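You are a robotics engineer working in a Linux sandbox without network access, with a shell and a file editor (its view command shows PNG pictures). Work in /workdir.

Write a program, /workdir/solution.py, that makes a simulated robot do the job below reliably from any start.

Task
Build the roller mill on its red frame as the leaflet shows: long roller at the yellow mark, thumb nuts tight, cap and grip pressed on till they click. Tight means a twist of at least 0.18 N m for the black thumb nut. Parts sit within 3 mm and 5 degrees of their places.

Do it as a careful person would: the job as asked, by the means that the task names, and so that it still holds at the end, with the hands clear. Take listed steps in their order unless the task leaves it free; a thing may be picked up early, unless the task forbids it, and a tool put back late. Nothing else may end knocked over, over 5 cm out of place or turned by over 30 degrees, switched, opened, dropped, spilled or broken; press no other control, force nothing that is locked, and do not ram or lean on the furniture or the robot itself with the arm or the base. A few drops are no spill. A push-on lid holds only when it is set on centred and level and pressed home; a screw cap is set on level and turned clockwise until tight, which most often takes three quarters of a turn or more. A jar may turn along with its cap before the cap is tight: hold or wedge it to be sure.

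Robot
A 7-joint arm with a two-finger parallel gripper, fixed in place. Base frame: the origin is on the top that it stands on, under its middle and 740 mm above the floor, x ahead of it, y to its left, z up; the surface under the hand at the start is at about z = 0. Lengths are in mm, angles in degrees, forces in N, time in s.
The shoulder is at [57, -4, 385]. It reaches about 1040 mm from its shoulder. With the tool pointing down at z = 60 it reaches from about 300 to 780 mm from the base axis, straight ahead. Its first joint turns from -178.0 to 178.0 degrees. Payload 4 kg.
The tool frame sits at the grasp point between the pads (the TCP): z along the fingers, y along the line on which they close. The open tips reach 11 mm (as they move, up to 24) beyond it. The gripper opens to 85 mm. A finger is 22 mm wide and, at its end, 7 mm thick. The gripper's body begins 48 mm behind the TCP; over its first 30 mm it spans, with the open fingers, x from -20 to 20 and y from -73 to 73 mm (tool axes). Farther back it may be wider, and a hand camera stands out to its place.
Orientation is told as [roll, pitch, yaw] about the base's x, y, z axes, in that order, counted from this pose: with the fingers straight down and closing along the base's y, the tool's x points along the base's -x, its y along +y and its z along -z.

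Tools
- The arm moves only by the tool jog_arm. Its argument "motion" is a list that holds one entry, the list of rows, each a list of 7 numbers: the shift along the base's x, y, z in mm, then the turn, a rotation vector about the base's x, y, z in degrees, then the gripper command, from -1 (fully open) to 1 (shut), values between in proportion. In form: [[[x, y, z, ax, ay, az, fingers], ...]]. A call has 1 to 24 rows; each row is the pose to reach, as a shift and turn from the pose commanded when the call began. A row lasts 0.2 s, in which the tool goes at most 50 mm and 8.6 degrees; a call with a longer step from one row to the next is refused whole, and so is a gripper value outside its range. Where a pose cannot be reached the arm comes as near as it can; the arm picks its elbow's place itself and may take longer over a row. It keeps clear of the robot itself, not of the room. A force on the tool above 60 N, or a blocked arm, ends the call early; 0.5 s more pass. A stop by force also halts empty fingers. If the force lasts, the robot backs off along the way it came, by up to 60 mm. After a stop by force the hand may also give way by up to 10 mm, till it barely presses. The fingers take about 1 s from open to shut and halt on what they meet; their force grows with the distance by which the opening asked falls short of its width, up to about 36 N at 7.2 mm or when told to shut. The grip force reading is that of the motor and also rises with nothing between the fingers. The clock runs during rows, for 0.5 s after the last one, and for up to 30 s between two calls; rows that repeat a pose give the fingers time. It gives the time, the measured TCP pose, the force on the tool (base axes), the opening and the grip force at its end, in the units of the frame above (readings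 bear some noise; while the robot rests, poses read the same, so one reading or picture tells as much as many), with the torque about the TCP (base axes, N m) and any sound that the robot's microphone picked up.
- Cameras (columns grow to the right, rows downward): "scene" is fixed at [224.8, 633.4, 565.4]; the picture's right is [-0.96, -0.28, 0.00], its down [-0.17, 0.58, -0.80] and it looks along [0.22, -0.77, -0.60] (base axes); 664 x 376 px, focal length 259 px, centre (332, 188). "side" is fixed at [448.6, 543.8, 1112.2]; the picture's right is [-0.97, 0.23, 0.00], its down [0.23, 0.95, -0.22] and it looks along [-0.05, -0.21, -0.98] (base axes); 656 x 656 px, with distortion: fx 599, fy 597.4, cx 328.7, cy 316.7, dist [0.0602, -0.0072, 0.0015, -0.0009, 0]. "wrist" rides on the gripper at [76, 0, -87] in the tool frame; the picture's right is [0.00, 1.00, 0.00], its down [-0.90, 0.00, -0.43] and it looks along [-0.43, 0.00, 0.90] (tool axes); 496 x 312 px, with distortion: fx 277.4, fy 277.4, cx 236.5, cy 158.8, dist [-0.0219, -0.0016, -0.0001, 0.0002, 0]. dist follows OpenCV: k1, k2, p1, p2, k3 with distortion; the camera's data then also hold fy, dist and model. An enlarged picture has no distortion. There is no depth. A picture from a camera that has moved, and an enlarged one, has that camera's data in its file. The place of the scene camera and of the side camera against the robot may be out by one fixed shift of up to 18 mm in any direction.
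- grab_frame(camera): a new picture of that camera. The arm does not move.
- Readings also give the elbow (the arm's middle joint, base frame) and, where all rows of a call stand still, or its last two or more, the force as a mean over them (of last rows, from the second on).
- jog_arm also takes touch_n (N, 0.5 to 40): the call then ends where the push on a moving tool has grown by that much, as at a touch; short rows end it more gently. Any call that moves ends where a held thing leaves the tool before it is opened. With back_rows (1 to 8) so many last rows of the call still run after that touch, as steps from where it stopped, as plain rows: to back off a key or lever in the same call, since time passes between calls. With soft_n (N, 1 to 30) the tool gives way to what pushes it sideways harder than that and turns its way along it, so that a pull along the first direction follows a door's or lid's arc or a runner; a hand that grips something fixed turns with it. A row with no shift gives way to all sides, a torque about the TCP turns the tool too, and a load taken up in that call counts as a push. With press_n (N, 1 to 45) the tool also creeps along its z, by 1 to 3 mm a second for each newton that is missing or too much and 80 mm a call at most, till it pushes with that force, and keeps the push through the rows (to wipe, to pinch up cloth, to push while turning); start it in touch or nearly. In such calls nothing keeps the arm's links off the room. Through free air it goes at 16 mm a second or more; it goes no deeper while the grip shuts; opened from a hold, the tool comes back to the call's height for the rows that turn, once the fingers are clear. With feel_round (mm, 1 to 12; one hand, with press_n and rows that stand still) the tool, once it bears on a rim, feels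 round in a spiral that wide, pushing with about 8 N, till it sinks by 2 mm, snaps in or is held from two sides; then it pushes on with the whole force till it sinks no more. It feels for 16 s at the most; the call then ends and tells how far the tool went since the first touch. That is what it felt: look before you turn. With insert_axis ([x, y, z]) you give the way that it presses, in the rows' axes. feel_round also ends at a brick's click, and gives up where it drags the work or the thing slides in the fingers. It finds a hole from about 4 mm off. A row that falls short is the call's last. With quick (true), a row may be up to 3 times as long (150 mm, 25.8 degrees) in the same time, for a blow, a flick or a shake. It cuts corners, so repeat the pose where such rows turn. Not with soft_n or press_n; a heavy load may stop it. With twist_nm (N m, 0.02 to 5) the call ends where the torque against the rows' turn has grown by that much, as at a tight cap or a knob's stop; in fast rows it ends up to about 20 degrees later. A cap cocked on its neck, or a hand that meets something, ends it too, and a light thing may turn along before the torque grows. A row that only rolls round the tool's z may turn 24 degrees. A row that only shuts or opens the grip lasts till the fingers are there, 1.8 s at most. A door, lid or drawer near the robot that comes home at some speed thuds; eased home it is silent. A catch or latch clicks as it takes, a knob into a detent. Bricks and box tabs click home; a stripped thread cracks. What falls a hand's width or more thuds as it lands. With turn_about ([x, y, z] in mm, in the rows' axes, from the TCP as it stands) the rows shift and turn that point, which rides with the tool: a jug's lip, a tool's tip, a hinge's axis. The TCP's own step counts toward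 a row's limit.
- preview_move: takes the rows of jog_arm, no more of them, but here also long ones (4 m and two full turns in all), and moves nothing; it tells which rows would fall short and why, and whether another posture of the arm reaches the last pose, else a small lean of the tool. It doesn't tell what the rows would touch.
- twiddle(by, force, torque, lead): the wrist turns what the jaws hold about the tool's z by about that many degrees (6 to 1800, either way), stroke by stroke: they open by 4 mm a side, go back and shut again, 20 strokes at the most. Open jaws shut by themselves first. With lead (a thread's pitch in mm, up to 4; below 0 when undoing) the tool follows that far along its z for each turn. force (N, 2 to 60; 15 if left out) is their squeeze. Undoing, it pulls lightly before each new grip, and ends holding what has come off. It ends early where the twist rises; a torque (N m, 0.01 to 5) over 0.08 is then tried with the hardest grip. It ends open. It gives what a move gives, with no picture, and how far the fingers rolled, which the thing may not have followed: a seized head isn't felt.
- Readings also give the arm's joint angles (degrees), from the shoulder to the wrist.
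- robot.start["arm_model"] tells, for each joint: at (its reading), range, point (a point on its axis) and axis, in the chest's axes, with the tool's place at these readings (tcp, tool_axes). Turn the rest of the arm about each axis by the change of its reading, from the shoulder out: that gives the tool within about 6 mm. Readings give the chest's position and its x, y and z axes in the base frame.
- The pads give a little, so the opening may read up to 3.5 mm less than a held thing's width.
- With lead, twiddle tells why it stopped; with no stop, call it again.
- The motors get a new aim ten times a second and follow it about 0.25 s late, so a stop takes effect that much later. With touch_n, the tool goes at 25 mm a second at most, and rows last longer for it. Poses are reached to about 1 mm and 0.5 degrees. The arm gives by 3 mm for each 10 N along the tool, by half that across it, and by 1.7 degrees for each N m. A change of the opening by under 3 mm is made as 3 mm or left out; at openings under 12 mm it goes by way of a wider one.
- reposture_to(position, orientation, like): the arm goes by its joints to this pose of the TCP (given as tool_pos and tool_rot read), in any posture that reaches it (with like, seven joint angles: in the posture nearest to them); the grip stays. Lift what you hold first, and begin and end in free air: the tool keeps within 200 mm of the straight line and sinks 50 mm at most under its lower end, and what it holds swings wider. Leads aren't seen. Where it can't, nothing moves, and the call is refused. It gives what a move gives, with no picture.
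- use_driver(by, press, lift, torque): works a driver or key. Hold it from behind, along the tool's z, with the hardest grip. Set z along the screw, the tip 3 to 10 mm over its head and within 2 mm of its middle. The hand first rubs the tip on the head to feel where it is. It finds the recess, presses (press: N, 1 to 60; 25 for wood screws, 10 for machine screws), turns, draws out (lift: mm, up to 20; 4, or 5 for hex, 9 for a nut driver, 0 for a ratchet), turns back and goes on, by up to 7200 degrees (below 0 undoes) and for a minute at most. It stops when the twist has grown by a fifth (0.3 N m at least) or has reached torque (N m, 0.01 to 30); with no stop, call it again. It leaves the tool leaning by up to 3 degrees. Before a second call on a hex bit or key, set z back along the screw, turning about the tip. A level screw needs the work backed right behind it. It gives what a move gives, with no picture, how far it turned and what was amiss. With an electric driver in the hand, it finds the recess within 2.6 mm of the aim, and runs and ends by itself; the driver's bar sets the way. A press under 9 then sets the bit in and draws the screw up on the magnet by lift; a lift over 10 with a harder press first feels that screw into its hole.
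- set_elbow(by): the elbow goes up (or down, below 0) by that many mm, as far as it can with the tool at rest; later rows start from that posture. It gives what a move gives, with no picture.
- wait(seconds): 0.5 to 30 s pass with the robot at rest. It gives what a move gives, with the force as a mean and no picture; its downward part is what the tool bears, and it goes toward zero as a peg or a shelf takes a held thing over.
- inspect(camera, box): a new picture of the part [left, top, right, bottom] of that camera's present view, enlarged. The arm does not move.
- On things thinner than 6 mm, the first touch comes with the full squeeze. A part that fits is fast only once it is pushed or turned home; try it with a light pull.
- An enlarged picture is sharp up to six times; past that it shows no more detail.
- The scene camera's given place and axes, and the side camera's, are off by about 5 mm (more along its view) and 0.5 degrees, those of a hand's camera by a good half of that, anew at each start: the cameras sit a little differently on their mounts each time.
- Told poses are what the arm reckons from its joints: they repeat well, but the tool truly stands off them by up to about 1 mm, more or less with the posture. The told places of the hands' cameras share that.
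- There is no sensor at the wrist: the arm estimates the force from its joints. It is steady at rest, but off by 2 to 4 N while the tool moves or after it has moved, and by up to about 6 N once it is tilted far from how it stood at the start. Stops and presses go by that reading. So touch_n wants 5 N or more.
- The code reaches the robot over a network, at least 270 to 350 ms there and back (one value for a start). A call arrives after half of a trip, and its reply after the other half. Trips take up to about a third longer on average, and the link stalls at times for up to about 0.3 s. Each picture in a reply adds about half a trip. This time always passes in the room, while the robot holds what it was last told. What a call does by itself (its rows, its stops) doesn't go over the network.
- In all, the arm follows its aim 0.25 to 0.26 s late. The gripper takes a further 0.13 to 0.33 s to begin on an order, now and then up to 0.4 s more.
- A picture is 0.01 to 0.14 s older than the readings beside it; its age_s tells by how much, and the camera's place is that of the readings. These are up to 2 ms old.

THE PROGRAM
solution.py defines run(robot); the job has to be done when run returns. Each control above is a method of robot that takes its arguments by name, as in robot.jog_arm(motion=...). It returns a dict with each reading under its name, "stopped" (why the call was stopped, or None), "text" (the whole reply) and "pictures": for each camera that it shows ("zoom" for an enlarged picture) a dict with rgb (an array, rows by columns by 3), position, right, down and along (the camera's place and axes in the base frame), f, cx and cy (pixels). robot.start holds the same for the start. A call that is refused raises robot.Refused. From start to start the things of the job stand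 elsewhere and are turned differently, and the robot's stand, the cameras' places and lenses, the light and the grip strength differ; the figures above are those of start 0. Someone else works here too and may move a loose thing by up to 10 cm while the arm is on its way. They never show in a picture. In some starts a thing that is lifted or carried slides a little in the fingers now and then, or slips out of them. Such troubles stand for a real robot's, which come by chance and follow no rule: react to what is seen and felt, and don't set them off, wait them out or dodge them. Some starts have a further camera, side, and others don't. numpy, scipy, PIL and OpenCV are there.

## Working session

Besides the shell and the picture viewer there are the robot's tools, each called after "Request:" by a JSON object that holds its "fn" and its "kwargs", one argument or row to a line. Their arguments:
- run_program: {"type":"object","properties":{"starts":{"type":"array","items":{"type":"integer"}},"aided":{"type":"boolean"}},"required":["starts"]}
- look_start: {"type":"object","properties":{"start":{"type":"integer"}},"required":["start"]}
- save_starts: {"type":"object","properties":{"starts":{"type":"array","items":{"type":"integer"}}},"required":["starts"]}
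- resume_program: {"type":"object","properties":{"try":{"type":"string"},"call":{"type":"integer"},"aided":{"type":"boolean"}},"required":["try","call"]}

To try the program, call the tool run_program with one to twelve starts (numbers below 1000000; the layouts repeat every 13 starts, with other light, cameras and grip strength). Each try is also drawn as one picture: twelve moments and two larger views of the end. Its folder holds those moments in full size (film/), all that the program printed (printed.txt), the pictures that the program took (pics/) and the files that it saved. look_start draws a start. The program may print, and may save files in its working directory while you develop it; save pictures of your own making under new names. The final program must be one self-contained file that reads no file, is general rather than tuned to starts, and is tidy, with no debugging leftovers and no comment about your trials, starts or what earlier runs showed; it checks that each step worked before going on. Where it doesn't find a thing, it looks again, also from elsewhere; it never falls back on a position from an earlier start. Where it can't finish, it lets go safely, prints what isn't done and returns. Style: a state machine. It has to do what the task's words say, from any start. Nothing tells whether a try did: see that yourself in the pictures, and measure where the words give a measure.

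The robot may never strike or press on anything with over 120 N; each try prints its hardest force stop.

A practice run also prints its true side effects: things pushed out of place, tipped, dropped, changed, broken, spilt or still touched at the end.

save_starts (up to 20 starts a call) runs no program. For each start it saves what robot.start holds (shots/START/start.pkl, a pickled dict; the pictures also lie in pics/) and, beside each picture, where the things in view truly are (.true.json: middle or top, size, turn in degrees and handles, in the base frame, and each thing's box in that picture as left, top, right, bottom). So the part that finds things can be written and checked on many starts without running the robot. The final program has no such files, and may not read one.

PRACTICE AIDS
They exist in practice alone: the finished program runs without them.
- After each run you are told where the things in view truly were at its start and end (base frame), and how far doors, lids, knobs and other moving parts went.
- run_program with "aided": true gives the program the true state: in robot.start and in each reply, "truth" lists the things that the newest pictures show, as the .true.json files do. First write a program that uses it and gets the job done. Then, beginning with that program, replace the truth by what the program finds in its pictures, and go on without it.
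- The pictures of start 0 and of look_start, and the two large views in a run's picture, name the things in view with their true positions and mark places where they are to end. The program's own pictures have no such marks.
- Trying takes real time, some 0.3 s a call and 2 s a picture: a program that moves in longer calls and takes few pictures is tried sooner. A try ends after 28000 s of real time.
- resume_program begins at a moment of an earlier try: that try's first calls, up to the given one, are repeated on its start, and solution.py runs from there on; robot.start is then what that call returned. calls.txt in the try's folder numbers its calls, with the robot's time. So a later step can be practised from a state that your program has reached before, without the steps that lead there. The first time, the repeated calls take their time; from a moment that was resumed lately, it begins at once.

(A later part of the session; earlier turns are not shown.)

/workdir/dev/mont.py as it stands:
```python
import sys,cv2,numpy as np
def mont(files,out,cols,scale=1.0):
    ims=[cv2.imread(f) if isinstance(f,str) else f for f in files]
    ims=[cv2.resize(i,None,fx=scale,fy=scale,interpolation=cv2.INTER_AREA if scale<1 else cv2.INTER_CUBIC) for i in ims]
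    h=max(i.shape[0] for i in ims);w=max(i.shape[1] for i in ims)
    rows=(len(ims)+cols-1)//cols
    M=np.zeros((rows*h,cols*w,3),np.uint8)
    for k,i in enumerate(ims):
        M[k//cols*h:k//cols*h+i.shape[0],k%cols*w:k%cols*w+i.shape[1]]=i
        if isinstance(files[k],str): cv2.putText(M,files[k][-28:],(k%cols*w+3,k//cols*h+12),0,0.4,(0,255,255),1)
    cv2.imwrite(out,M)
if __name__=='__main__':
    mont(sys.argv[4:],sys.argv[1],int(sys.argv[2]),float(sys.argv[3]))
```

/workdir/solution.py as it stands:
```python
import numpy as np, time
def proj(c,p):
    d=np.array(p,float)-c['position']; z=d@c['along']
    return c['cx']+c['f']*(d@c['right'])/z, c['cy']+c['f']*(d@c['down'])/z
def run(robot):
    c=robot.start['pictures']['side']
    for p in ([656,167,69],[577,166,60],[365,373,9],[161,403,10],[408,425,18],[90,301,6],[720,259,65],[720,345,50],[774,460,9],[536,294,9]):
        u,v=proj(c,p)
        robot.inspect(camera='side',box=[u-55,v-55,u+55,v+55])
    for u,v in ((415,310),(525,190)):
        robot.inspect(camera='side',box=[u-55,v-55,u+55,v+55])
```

View /workdir/view/a.png

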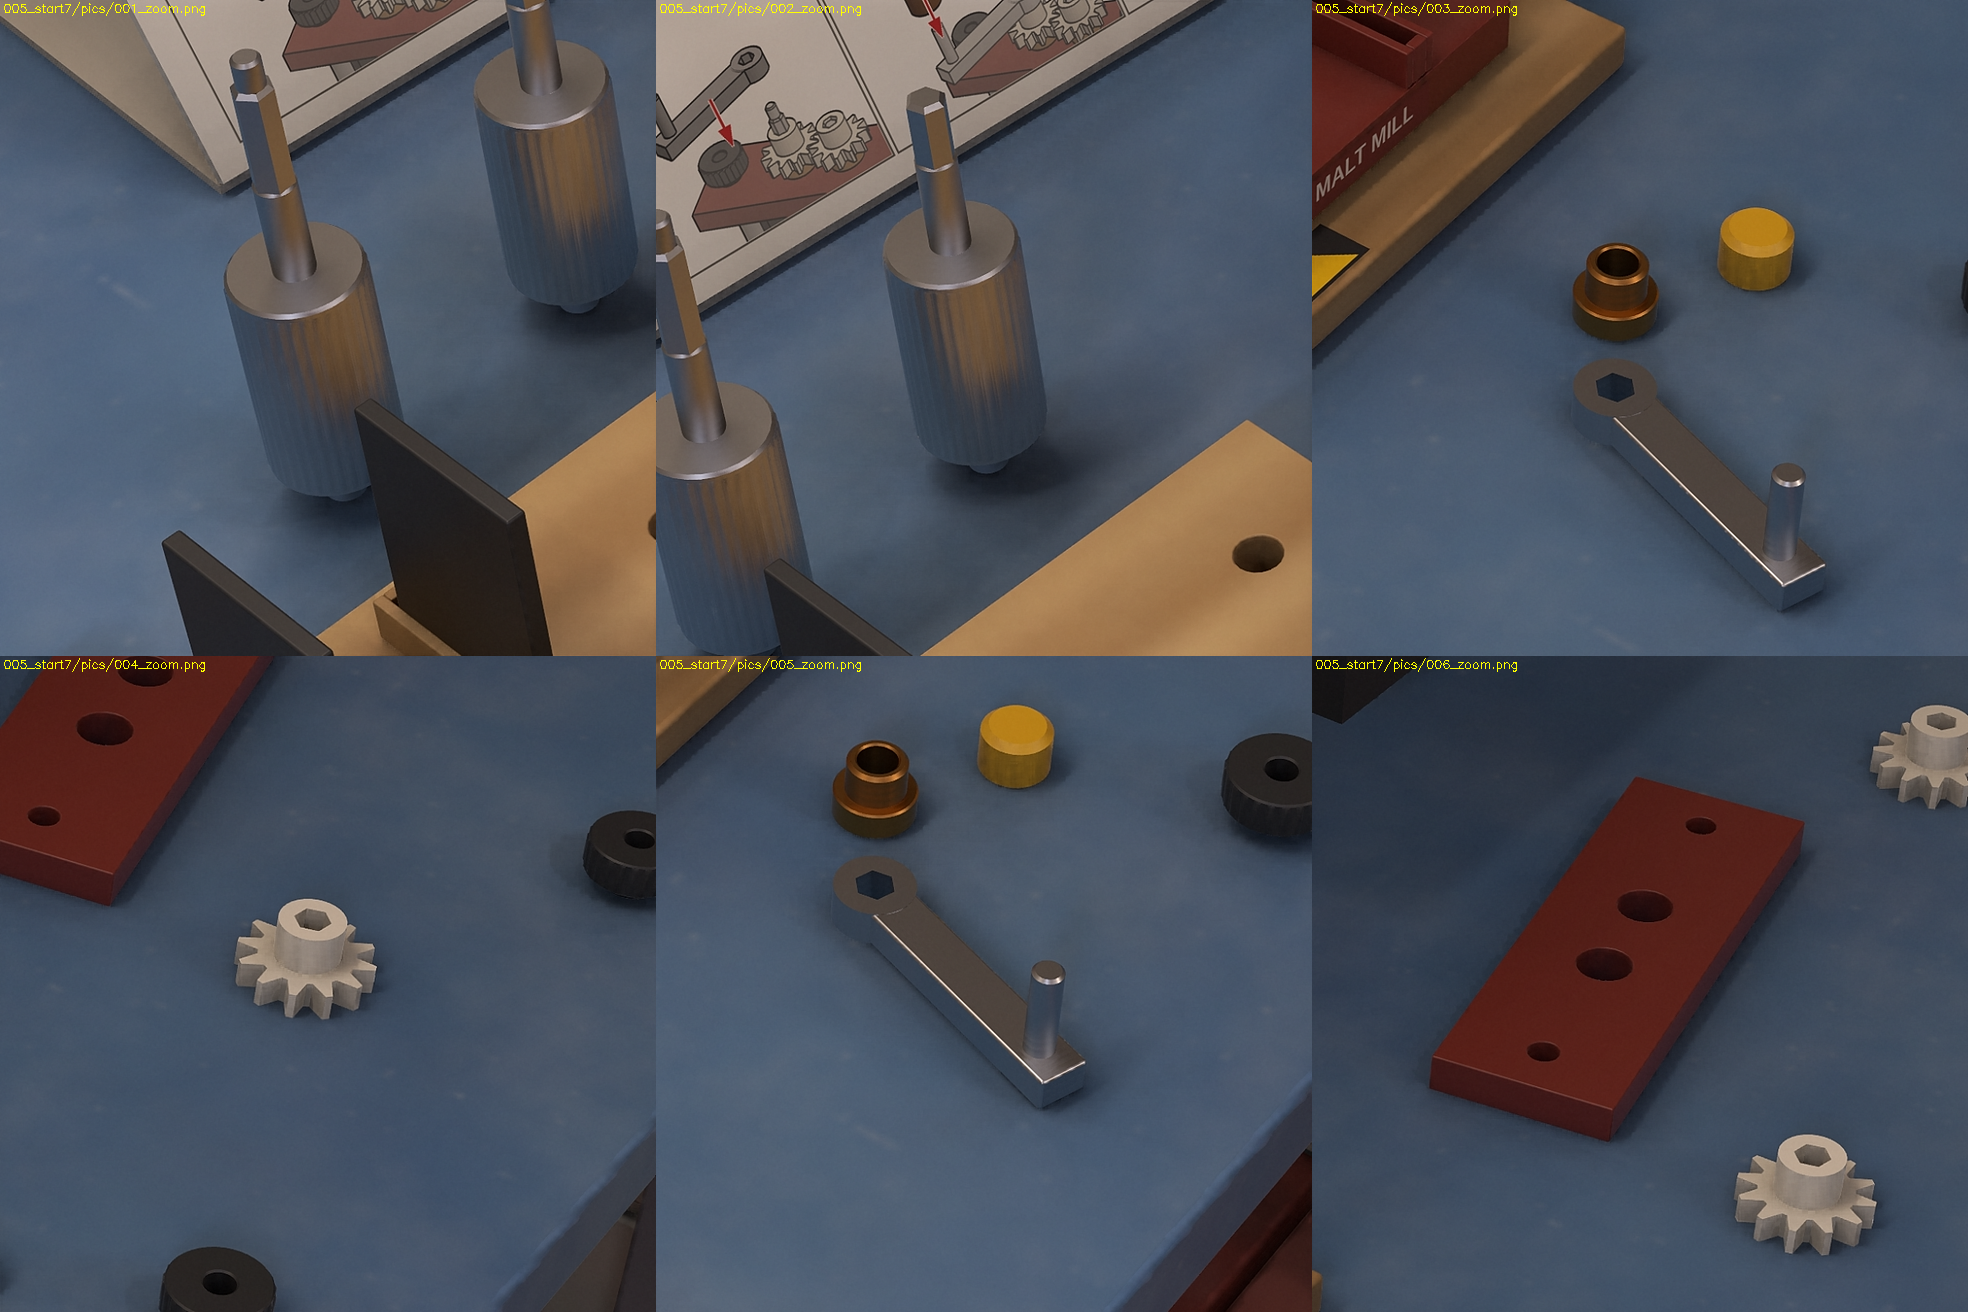

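View /workdir/view/b.png

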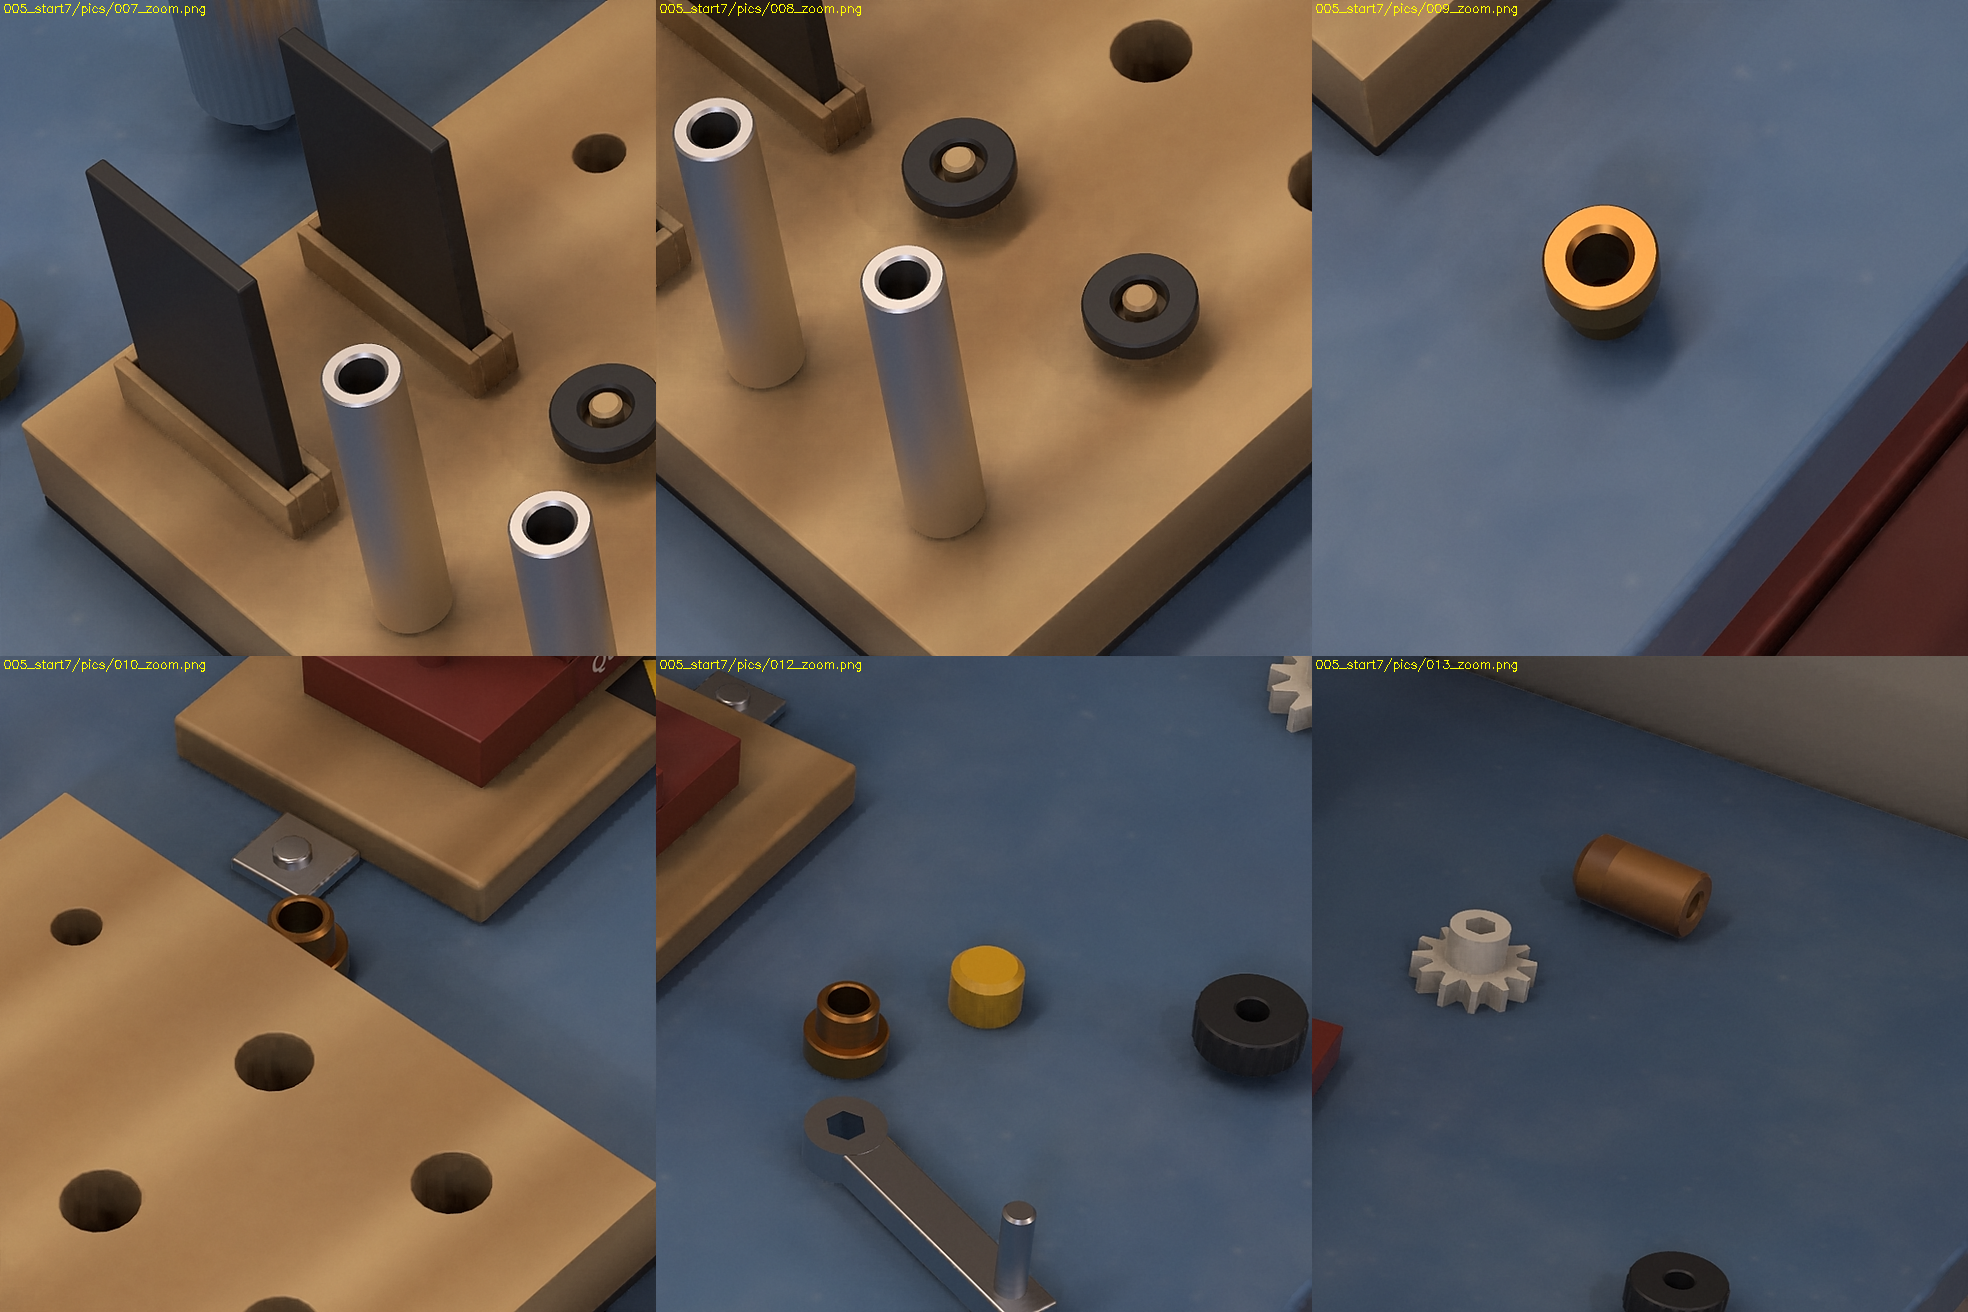

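View /workdir/runs/003_start0/film.png

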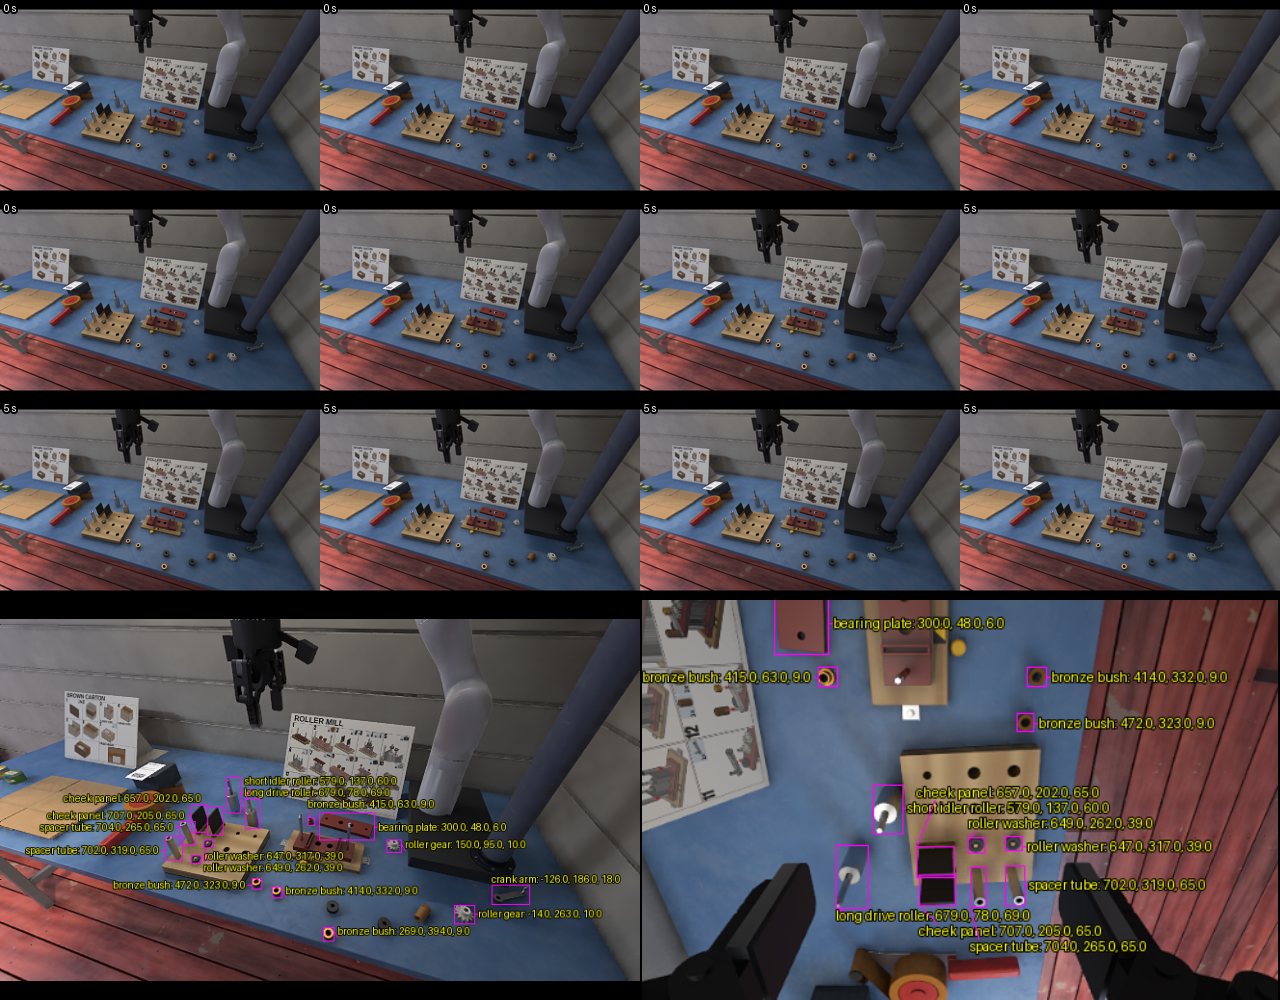

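```bash
cd /workdir; ls runs/003_start0/film; python3 dev/mont.py view/a.png 3 0.9 shots/{2,3,4,5,7,8,10,11,12}/pics/000_scene.png
```

```text
00_0s.png
01_0s.png
02_0s.png
03_0s.png
04_0s.png
05_0s.png
06_5s.png
07_5s.png
08_5s.png
09_5s.png
10_5s.png
11_5s.png
```

View /workdir/view/a.png

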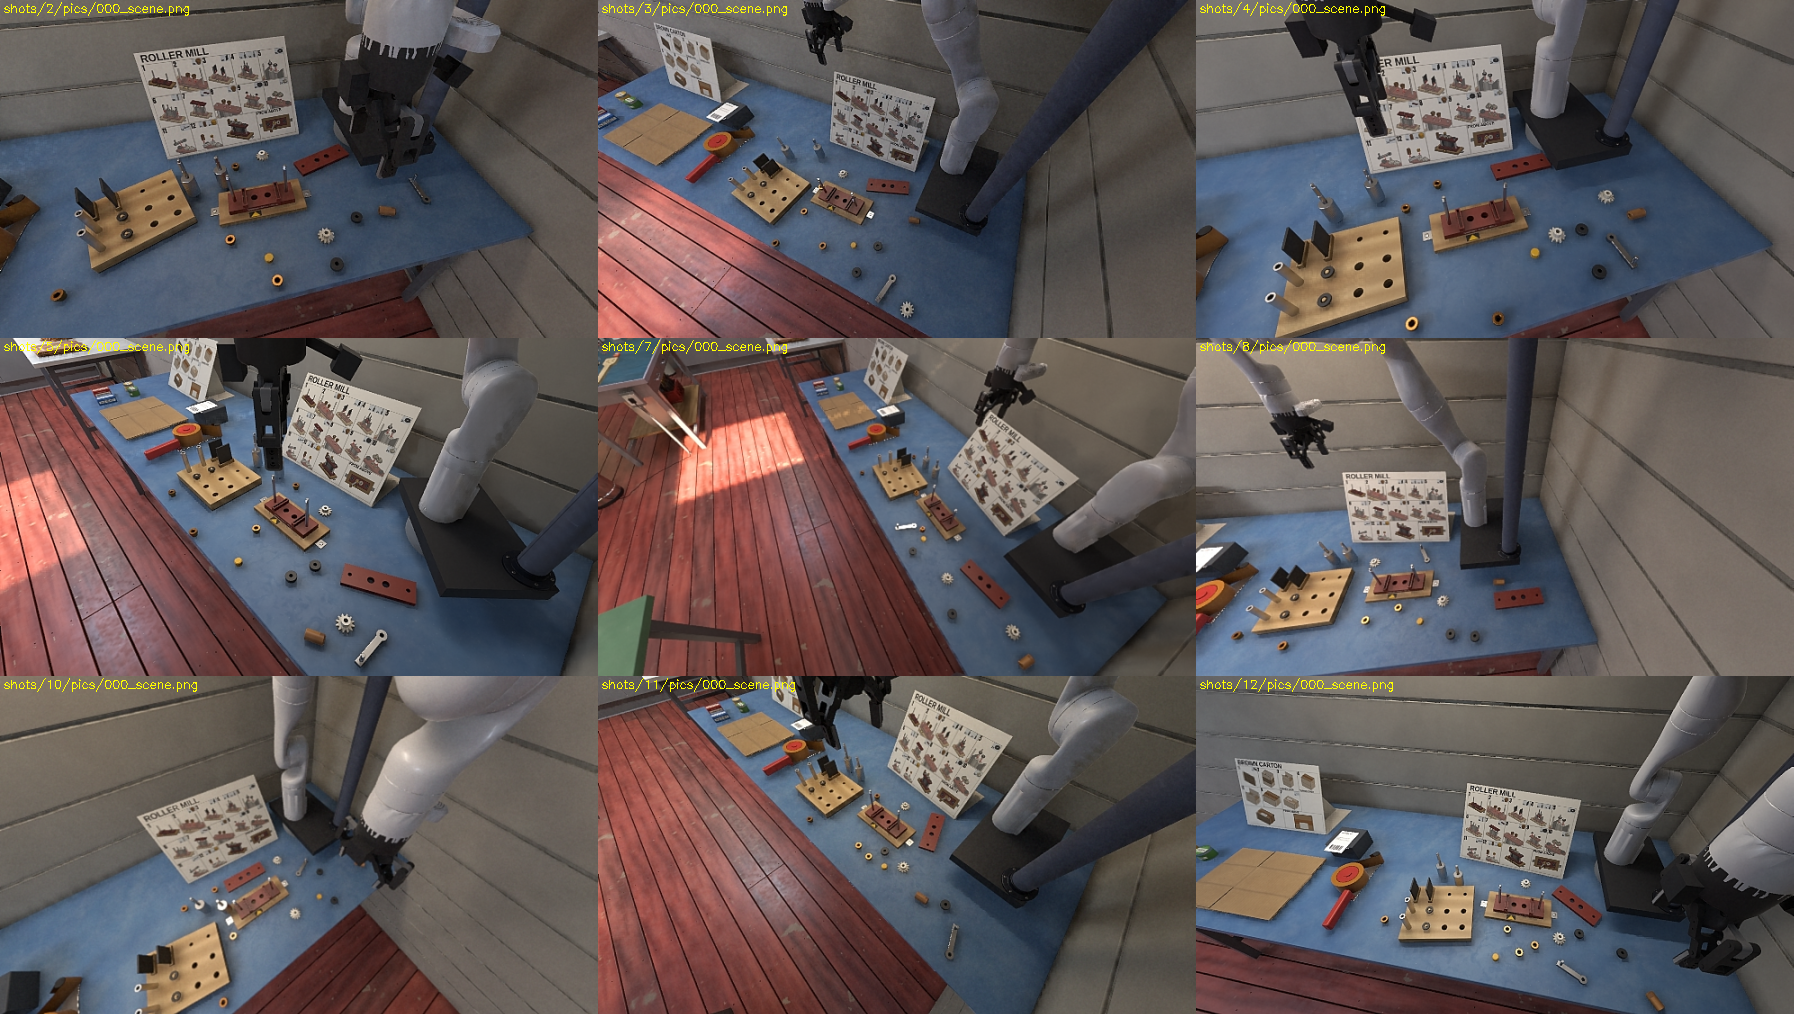

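```bash
cd /workdir; cat > dev/x0.py <<'E'
import numpy as np, time, pickle
from scipy.spatial.transform import Rotation as Rot
R0=np.diag([-1.,1,-1])
def pose(r): return np.array(r['tool_pos'],float), Rot.from_euler('xyz',r['tool_rot'],degrees=True).as_matrix()@R0
def rpy(R): return Rot.from_matrix(R@R0).as_euler('xyz',degrees=True).tolist()
class A:
    def __init__(s,robot): s.r=robot; s.last=robot.start; s.g=-1; s.log=[]
    def jog(s,p,R,g=None,step=40,**k):
        if g is not None: s.g=g
        p0,Ra=pose(s.last); d=np.array(p)-p0; w=Rot.from_matrix(R@Ra.T).as_rotvec(degrees=True)
        n=int(max(1,np.ceil(np.linalg.norm(d)/step),np.ceil(np.linalg.norm(w)/8)))
        if n>22:
            f=22/n; s.jog(p0+d*f,Rot.from_rotvec(w*f,degrees=True).as_matrix()@Ra,g,step); return s.jog(p,R,g,step,**k)
        rows=[[*(d*i/n),*(w*i/n),s.g] for i in list(range(1,n+1))+[n]]
        t=time.time(); s.last=s.r.jog_arm(motion=[np.array(rows).tolist()],**k)
        p1,R1=pose(s.last)
        print('jog',n,'rows real',round(time.time()-t,2),'t',s.last['t'],'err',np.round(p1-p,1),np.round(Rot.from_matrix(R1@R.T).as_rotvec(degrees=True),2),s.last['joint angles'],s.last['wrist_force'],s.last['finger_gap'],s.last['stopped'])
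    def rep(s,p,R,like=None):
        t=time.time()
        try: s.last=s.r.reposture_to(position=list(map(float,p)),orientation=rpy(R),**({'like':like} if like else {}))
        except s.r.Refused as e: print('refused',e); return
        p1,R1=pose(s.last)
        print('rep real',round(time.time()-t,2),'t',s.last['t'],'err',np.round(p1-p,1),np.round(Rot.from_matrix(R1@R.T).as_rotvec(degrees=True),2),s.last['joint angles'],s.last['stopped'])
    def pic(s,cam,box=None,tag=''):
        t=time.time()
        r=s.r.inspect(camera=cam,box=[float(b) for b in box]) if box is not None else s.r.grab_frame(camera=cam)
        c=list(r['pictures'].values())[0]
        s.log.append(dict(tag=tag,cam=cam,pic=c,pose=pose(s.last),gap=s.last['finger_gap'],q=s.last['joint angles'],truth=r.get('truth')))
        print('pic',tag,round(time.time()-t,2))
        return c
    def save(s): pickle.dump(s.log,open('log.pkl','wb'))
def proj(c,p):
    d=np.array(p,float)-c['position']; z=d@c['along']
    return c['cx']+c['f']*(d@c['right'])/z, c['cy']+c['f']*(d@c['down'])/z
def Rz(a): return Rot.from_euler('z',a,degrees=True).as_matrix()
E
cat dev/x0.py > solution.py; cat >> solution.py <<'E'
def run(robot):
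    a=A(robot); c=robot.start['pictures']['side']
    z=c['down']; R=np.array([c['along'],np.cross(z,c['along']),z]).T
    mid=c['position']+c['along']*640; p=mid+z*100
    a.rep(p,R,like=[30,30,0,90,0,20,0])
    for roll,g in ((0,-1),(0,0),(0,1),(90,1),(90,-1),(180,-1),(45,-1)):
        a.jog(p,R@Rz(roll),g); a.jog(p,R@Rz(roll),g); a.jog(p,R@Rz(roll),g)
        a.pic('side',[328-200,316-220,328+200,316+180],f'{roll} {g}')
        if roll in(0,90): a.pic('side',[328-90,316-20,328+90,316+160],f'{roll} {g} z')
    a.rep([300,250,450],Rz(45)@R0,like=[45,10,0,90,0,80,0])
    for yaw,tilt in ((45,0),(45,40),(100,40),(160,0),(200,0),(200,30),(200,70)):
        a.jog([300,250,450],Rz(yaw)@Rot.from_euler('y',-tilt,degrees=True).as_matrix()@R0)
        a.pic('wrist',None,f'look {yaw} {tilt}')
    a.save()
E
```

```text
(no output)
```

Request:
{"fn": "run_program", "kwargs": {
  "starts": [8]
}}

```text
start 8: the program ran to its end; ended at 73 s after 49 calls; force stops 0; side effects: none; picture: runs/006_start8/film.png
truly, at the start (base frame, mm): bronze bush middle [330.0, 303.0, 9.0], turned -8.0 degrees; bronze bush middle [424.0, 333.0, 9.0], turned -113.0 degrees; long drive roller middle [618.0, 95.0, 69.0], turned -173.0 degrees; roller washer middle [669.0, 299.0, 39.0], turned -178.0 degrees; spacer tube middle [724.0, 301.0, 65.0], turned -178.0 degrees; cheek panel middle [728.0, 186.0, 65.0], turned -178.0 degrees; roller gear middle [468.0, 109.0, 10.0], turned 57.0 degrees; bronze bush middle [796.0, 338.0, 9.0], turned 12.0 degrees; bronze bush middle [640.0, 381.0, 9.0], turned 89.0 degrees; short idler roller middle [553.0, 90.0, 60.0], turned 94.0 degrees; roller washer middle [671.0, 244.0, 39.0], turned -178.0 degrees; spacer tube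 middle [726.0, 246.0, 65.0], turned -178.0 degrees; cheek panel middle [678.0, 185.0, 65.0], turned -178.0 degrees; roller gear middle [187.0, 291.0, 10.0], turned 146.0 degrees; bearing plate middle [-72.0, 307.0, 6.0], turned 1.0 degrees; crank arm middle [278.0, 88.0, 18.0], turned -64.0 degrees
truly, at the end (base frame, mm): bronze bush middle [330.0, 303.0, 9.0], turned -8.0 degrees; bronze bush middle [424.0, 333.0, 9.0], turned -113.0 degrees; long drive roller middle [618.0, 95.0, 69.0], turned -173.0 degrees; roller washer middle [669.0, 299.0, 39.0], turned -178.0 degrees; spacer tube middle [724.0, 301.0, 65.0], turned -178.0 degrees; cheek panel middle [728.0, 186.0, 65.0], turned -178.0 degrees; roller gear middle [468.0, 109.0, 10.0], turned 57.0 degrees; bronze bush middle [796.0, 338.0, 9.0], turned 12.0 degrees; bronze bush middle [640.0, 381.0, 9.0], turned 89.0 degrees; short idler roller middle [553.0, 90.0, 60.0], turned 94.0 degrees; roller washer middle [671.0, 244.0, 39.0], turned -178.0 degrees; spacer tube middle [726.0, 246.0, 65.0], turned -178.0 degrees; cheek panel middle [678.0, 185.0, 65.0], turned -178.0 degrees; roller gear middle [187.0, 291.0, 10.0], turned 146.0 degrees; bearing plate middle [-72.0, 307.0, 6.0], turned 1.0 degrees; crank arm middle [278.0, 88.0, 18.0], turned -64.0 degrees
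.3] [-0.16  0.04 -0.09] [4.4, 59.8, -59.2, 85.6, -72.1, -35.2, -163.9] [-1.3, 0.9, 1.0] 85.0 None
jog 1 rows real 0.34 t 35.2 err [-0.1  0.1  0.8] [ 0.4  -0.04  0.01] [3.9, 60.3, -60.3, 85.8, -71.1, -35.6, -164.4] [-1.3, 1.2, 0.8] 85.0 None
pic 90 -1 0.52
pic 90 -1 z 0.52
jog 12 rows real 0.74 t 39.9 err [ 0.8 -0.7 -1. ] [-4.96 -3.48  5.49] [33.9, 115.5, -175.3, 86.8, -3.6, -100.9, -175.3] [-1.5, 1.2, 1.7] 85.0 None
jog 2 rows real 0.3 t 41.1 err [ 0.8 -0.6 -0.4] [-4.98 -3.64  5.43] [33.9, 115.5, -175.3, 86.8, -3.5, -100.9, -175.3] [-1.6, 1.2, 1.7] 85.0 None
jog 2 rows real 0.22 t 42.2 err [ 1.7 -1.8 -0.6] [-5.05 -3.57  5.44] [33.8, 115.5, -175.3, 86.7, -3.6, -100.9, -175.2] [-1.8, 1.5, 2.2] 85.0 None
pic 180 -1 0.56
jog 16 rows real 0.86 t 47.2 err [ 0.2 -0.1  0.9] [ 0.    0.13 -0.03] [7.4, 101.4, -124.5, 85.6, -38.5, -84.9, -84.1] [-1.3, 0.3, 1.6] 85.0 None
jog 1 rows real 0.33 t 48.4 err [-0.1  0.3 -0.4] [ 0.04  0.22 -0.13] [7.4, 101.6, -124.4, 85.6, -38.4, -84.9, -84.2] [-1.5, -0.4, 1.4] 85.0 None
jog 1 rows real 0.26 t 49.7 err [-0.   0.3 -0.2] [ 0.04  0.22 -0.13] [7.4, 101.6, -124.4, 85.6, -38.4, -84.9, -84.2] [-1.5, -0.4, 1.3] 85.0 None
pic 45 -1 0.58
refused it found no way there; nothing moved
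jog 12 rows real 0.78 t 54.4 err [ 0.2 -0.8  0.1] [0.42 0.   0.3 ] [-7.7, 45.5, -110.9, 92.2, -136.8, -102.7, -53.5] [-1.4, -1.3, -1.5] 85.0 None
pic look 45 0 0.55
jog 5 rows real 0.47 t 57.1 err [-0.5  1.   0. ] [-0.14  0.14 -0.  ] [-32.3, 44.7, -138.1, 126.8, -113.8, -77.4, -75.0] [-1.8, -0.1, 1.2] 85.0 None
pic look 45 40 1.29
jog 7 rows real 0.47 t 60.0 err [-3.   2.8  0.9] [ -0.39  -0.4  -42.48] [-27.8, 54.8, -141.3, 126.2, -113.1, -82.0, -63.0] [-1.6, -0.8, -0.6] 85.0 stopped in row 3: the arm was blocked (forearm on something outside); the commanded pose is now the measured one
pic look 100 40 0.61
jog 14 rows real 0.82 t 64.5 err [0.  0.2 0.2] [-0.19  0.07 -0.  ] [-5.0, 48.6, -113.6, 91.8, -134.4, -106.4, 57.5] [-1.2, -0.6, -0.7] 85.0 None
pic look 160 0 0.34
jog 6 rows real 0.55 t 67.4 err [-0.2 -0.4 -0.6] [ 0.06  0.13 -0.  ] [-7.7, 44.9, -109.9, 92.1, -137.4, -102.3, 101.8] [-1.4, 0.2, 0.1] 85.0 None
pic look 200 0 0.39
jog 4 rows real 0.42 t 69.9 err [0.4 0.8 0.5] [ 0.24  0.09 -0.25] [2.7, 55.3, -96.5, 71.8, -151.8, -117.4, 107.7] [0.1, -0.9, -0.9] 85.0 None
pic look 200 30 0.3
jog 6 rows real 0.43 t 72.4 err [-0.3 -0.7  0.3] [ 10.08 -26.98   0.04] [11.3, 42.1, -53.8, 66.3, -175.1, -117.4, 135.0] [-0.6, -1.3, -1.6] 85.0 None
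pic look 200 70 0.35
```

```bash
cd /workdir; ls runs; cat runs/006_start8/printed.txt | head -70; ls runs/006_start8 runs/006_start8/pics | head -60
```

```text
002_start1
003_start0
004_start8
005_start7
006_start8
rep real 1.13 t 6.3 err [-0.  -0.6 -0.4] [-0.05 -0.25 -0.22] [11.1, 52.3, -42.4, 86.2, -75.2, -23.5, -82.0] None
jog 1 rows real 0.35 t 7.6 err [0.2 0.3 0.7] [0.02 0.18 0.26] [11.0, 52.2, -42.2, 85.6, -77.9, -22.6, -79.2] [-2.9, 0.5, 1.8] 85.0 None
jog 1 rows real 0.25 t 9.0 err [ 0.1  0.4 -0.6] [ 0.02  0.3  -0.16] [11.3, 52.3, -42.1, 85.7, -77.3, -23.1, -80.3] [-2.3, 0.8, 1.8] 85.0 None
jog 1 rows real 0.25 t 10.4 err [-0.2 -0.5  0.8] [-0.05 -0.25  0.28] [10.9, 52.2, -42.2, 86.1, -75.8, -22.8, -81.1] [-2.3, 1.3, 1.6] 85.0 None
pic 0 -1 0.58
pic 0 -1 z 0.53
jog 1 rows real 0.38 t 13.5 err [ 0.1  0.7 -0.5] [-0.03  0.26 -0.24] [11.3, 52.2, -42.0, 85.7, -77.3, -23.1, -80.3] [-0.8, 1.6, 2.0] 42.9 None
jog 1 rows real 0.25 t 14.8 err [-0.4 -0.3  0.3] [-0.05 -0.25 -0.22] [11.3, 52.1, -42.0, 86.2, -75.4, -23.3, -82.0] [-2.3, 1.4, 1.4] 42.9 None
jog 1 rows real 0.25 t 16.1 err [0.2 0.  0.2] [-0.05 -0.25  0.28] [11.1, 52.2, -42.0, 86.0, -75.8, -22.7, -81.1] [-2.4, 1.0, 1.8] 42.9 None
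pic 0 0 0.54
pic 0 0 z 0.52
jog 1 rows real 0.39 t 19.1 err [-0.4 -0.1 -0.3] [ 0.02  0.18 -0.04] [11.3, 52.1, -41.9, 85.9, -77.0, -22.8, -80.6] [-2.4, 1.3, 2.6] 0.0 None
jog 1 rows real 0.3 t 20.4 err [ 0.7 -0.3 -0.7] [ 0.02  0.18 -0.14] [11.3, 52.2, -41.8, 85.7, -77.2, -22.7, -80.4] [-2.4, 1.1, 2.0] 0.0 None
jog 1 rows real 0.33 t 21.9 err [-0.4  0.   0.3] [ 0.02  0.18 -0.14] [11.3, 52.0, -41.9, 85.9, -77.2, -22.8, -80.4] [-1.8, 1.2, 1.7] 0.0 None
pic 0 1 0.6
pic 0 1 z 0.55
jog 12 rows real 0.81 t 26.8 err [-0.4  0.5 -0.1] [-0.16 -0.46 -0.09] [4.6, 59.9, -59.2, 85.9, -70.9, -35.6, -164.9] [-1.8, 0.1, 1.6] 0.0 None
jog 1 rows real 0.31 t 28.2 err [0.7 0.5 0.4] [-0.24 -0.02  0.01] [4.5, 59.9, -59.3, 85.3, -72.4, -35.3, -163.5] [-1.8, 0.3, 1.2] 0.0 None
jog 1 rows real 0.39 t 29.5 err [-0.3 -0.5 -0. ] [ 0.26 -0.02  0.01] [4.1, 59.9, -59.4, 86.0, -71.2, -35.1, -164.9] [-1.4, 0.9, 0.6] 0.0 None
pic 90 1 0.56
pic 90 1 z 0.52
jog 1 rows real 0.39 t 32.6 err [ 0.1 -0.1 -0.3] [-0.16  0.04 -0.09] [4.4, 59.8, -59.2, 85.6, -72.1, -35.2, -163.9] [-1.3, 0.9, 1.0] 82.7 None
jog 1 rows real 0.25 t 33.9 err [ 0.1 -0.1 -0.3] [-0.16  0.04 -0.09] [4.4, 59.8, -59.2, 85.6, -72.1, -35.2, -163.9] [-1.3, 0.9, 1.0] 85.0 None
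jog 1 rows real 0.34 t 35.2 err [-0.1  0.1  0.8] [ 0.4  -0.04  0.01] [3.9, 60.3, -60.3, 85.8, -71.1, -35.6, -164.4] [-1.3, 1.2, 0.8] 85.0 None
pic 90 -1 0.52
pic 90 -1 z 0.52
jog 12 rows real 0.74 t 39.9 err [ 0.8 -0.7 -1. ] [-4.96 -3.48  5.49] [33.9, 115.5, -175.3, 86.8, -3.6, -100.9, -175.3] [-1.5, 1.2, 1.7] 85.0 None
jog 2 rows real 0.3 t 41.1 err [ 0.8 -0.6 -0.4] [-4.98 -3.64  5.43] [33.9, 115.5, -175.3, 86.8, -3.5, -100.9, -175.3] [-1.6, 1.2, 1.7] 85.0 None
jog 2 rows real 0.22 t 42.2 err [ 1.7 -1.8 -0.6] [-5.05 -3.57  5.44] [33.8, 115.5, -175.3, 86.7, -3.6, -100.9, -175.2] [-1.8, 1.5, 2.2] 85.0 None
pic 180 -1 0.56
jog 16 rows real 0.86 t 47.2 err [ 0.2 -0.1  0.9] [ 0.    0.13 -0.03] [7.4, 101.4, -124.5, 85.6, -38.5, -84.9, -84.1] [-1.3, 0.3, 1.6] 85.0 None
jog 1 rows real 0.33 t 48.4 err [-0.1  0.3 -0.4] [ 0.04  0.22 -0.13] [7.4, 101.6, -124.4, 85.6, -38.4, -84.9, -84.2] [-1.5, -0.4, 1.4] 85.0 None
jog 1 rows real 0.26 t 49.7 err [-0.   0.3 -0.2] [ 0.04  0.22 -0.13] [7.4, 101.6, -124.4, 85.6, -38.4, -84.9, -84.2] [-1.5, -0.4, 1.3] 85.0 None
pic 45 -1 0.58
refused it found no way there; nothing moved
jog 12 rows real 0.78 t 54.4 err [ 0.2 -0.8  0.1] [0.42 0.   0.3 ] [-7.7, 45.5, -110.9, 92.2, -136.8, -102.7, -53.5] [-1.4, -1.3, -1.5] 85.0 None
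pic look 45 0 0.55
jog 5 rows real 0.47 t 57.1 err [-0.5  1.   0. ] [-0.14  0.14 -0.  ] [-32.3, 44.7, -138.1, 126.8, -113.8, -77.4, -75.0] [-1.8, -0.1, 1.2] 85.0 None
pic look 45 40 1.29
jog 7 rows real 0.47 t 60.0 err [-3.   2.8  0.9] [ -0.39  -0.4  -42.48] [-27.8, 54.8, -141.3, 126.2, -113.1, -82.0, -63.0] [-1.6, -0.8, -0.6] 85.0 stopped in row 3: the arm was blocked (forearm on something outside); the commanded pose is now the measured one
pic look 100 40 0.61
jog 14 rows real 0.82 t 64.5 err [0.  0.2 0.2] [-0.19  0.07 -0.  ] [-5.0, 48.6, -113.6, 91.8, -134.4, -106.4, 57.5] [-1.2, -0.6, -0.7] 85.0 None
pic look 160 0 0.34
jog 6 rows real 0.55 t 67.4 err [-0.2 -0.4 -0.6] [ 0.06  0.13 -0.  ] [-7.7, 44.9, -109.9, 92.1, -137.4, -102.3, 101.8] [-1.4, 0.2, 0.1] 85.0 None
pic look 200 0 0.39
jog 4 rows real 0.42 t 69.9 err [0.4 0.8 0.5] [ 0.24  0.09 -0.25] [2.7, 55.3, -96.5, 71.8, -151.8, -117.4, 107.7] [0.1, -0.9, -0.9] 85.0 None
pic look 200 30 0.3
jog 6 rows real 0.43 t 72.4 err [-0.3 -0.7  0.3] [ 10.08 -26.98   0.04] [11.3, 42.1, -53.8, 66.3, -175.1, -117.4, 135.0] [-0.6, -1.3, -1.6] 85.0 None
pic look 200 70 0.35
runs/006_start8:
calls.txt
film
film.png
log.pkl
pics
printed.txt
solution.py

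runs/006_start8/pics:
000_scene.json
000_scene.png
000_side.json
000_side.png
000_wrist.json
000_wrist.png
006_zoom.json
006_zoom.png
007_zoom.json
007_zoom.png
012_zoom.json
012_zoom.png
014_zoom.json
014_zoom.png
019_zoom.json
019_zoom.png
020_zoom.json
020_zoom.png
025_zoom.json
025_zoom.png
026_zoom.json
026_zoom.png
031_zoom.json
031_zoom.png
032_zoom.json
032_zoom.png
037_zoom.json
037_zoom.png
042_zoom.json
042_zoom.png
046_wrist.json
046_wrist.png
048_wrist.json
048_wrist.png
051_wrist.json
051_wrist.png
053_wrist.json
053_wrist.png
056_wrist.json
056_wrist.png
058_wrist.json
058_wrist.png
061_wrist.json
061_wrist.png
```

```bash
cd /workdir; P=runs/006_start8/pics; python3 dev/mont.py view/a.png 3 1 $P/{006,019,025,031,037,042}_zoom.png; python3 dev/mont.py view/b.png 3 1 $P/{007,014,020,026,032}_zoom.png;  python3 dev/mont.py view/c.png 4 1 $P/{046,048,051,053,056,058,061}_wrist.png
```

```text
(no output)
```

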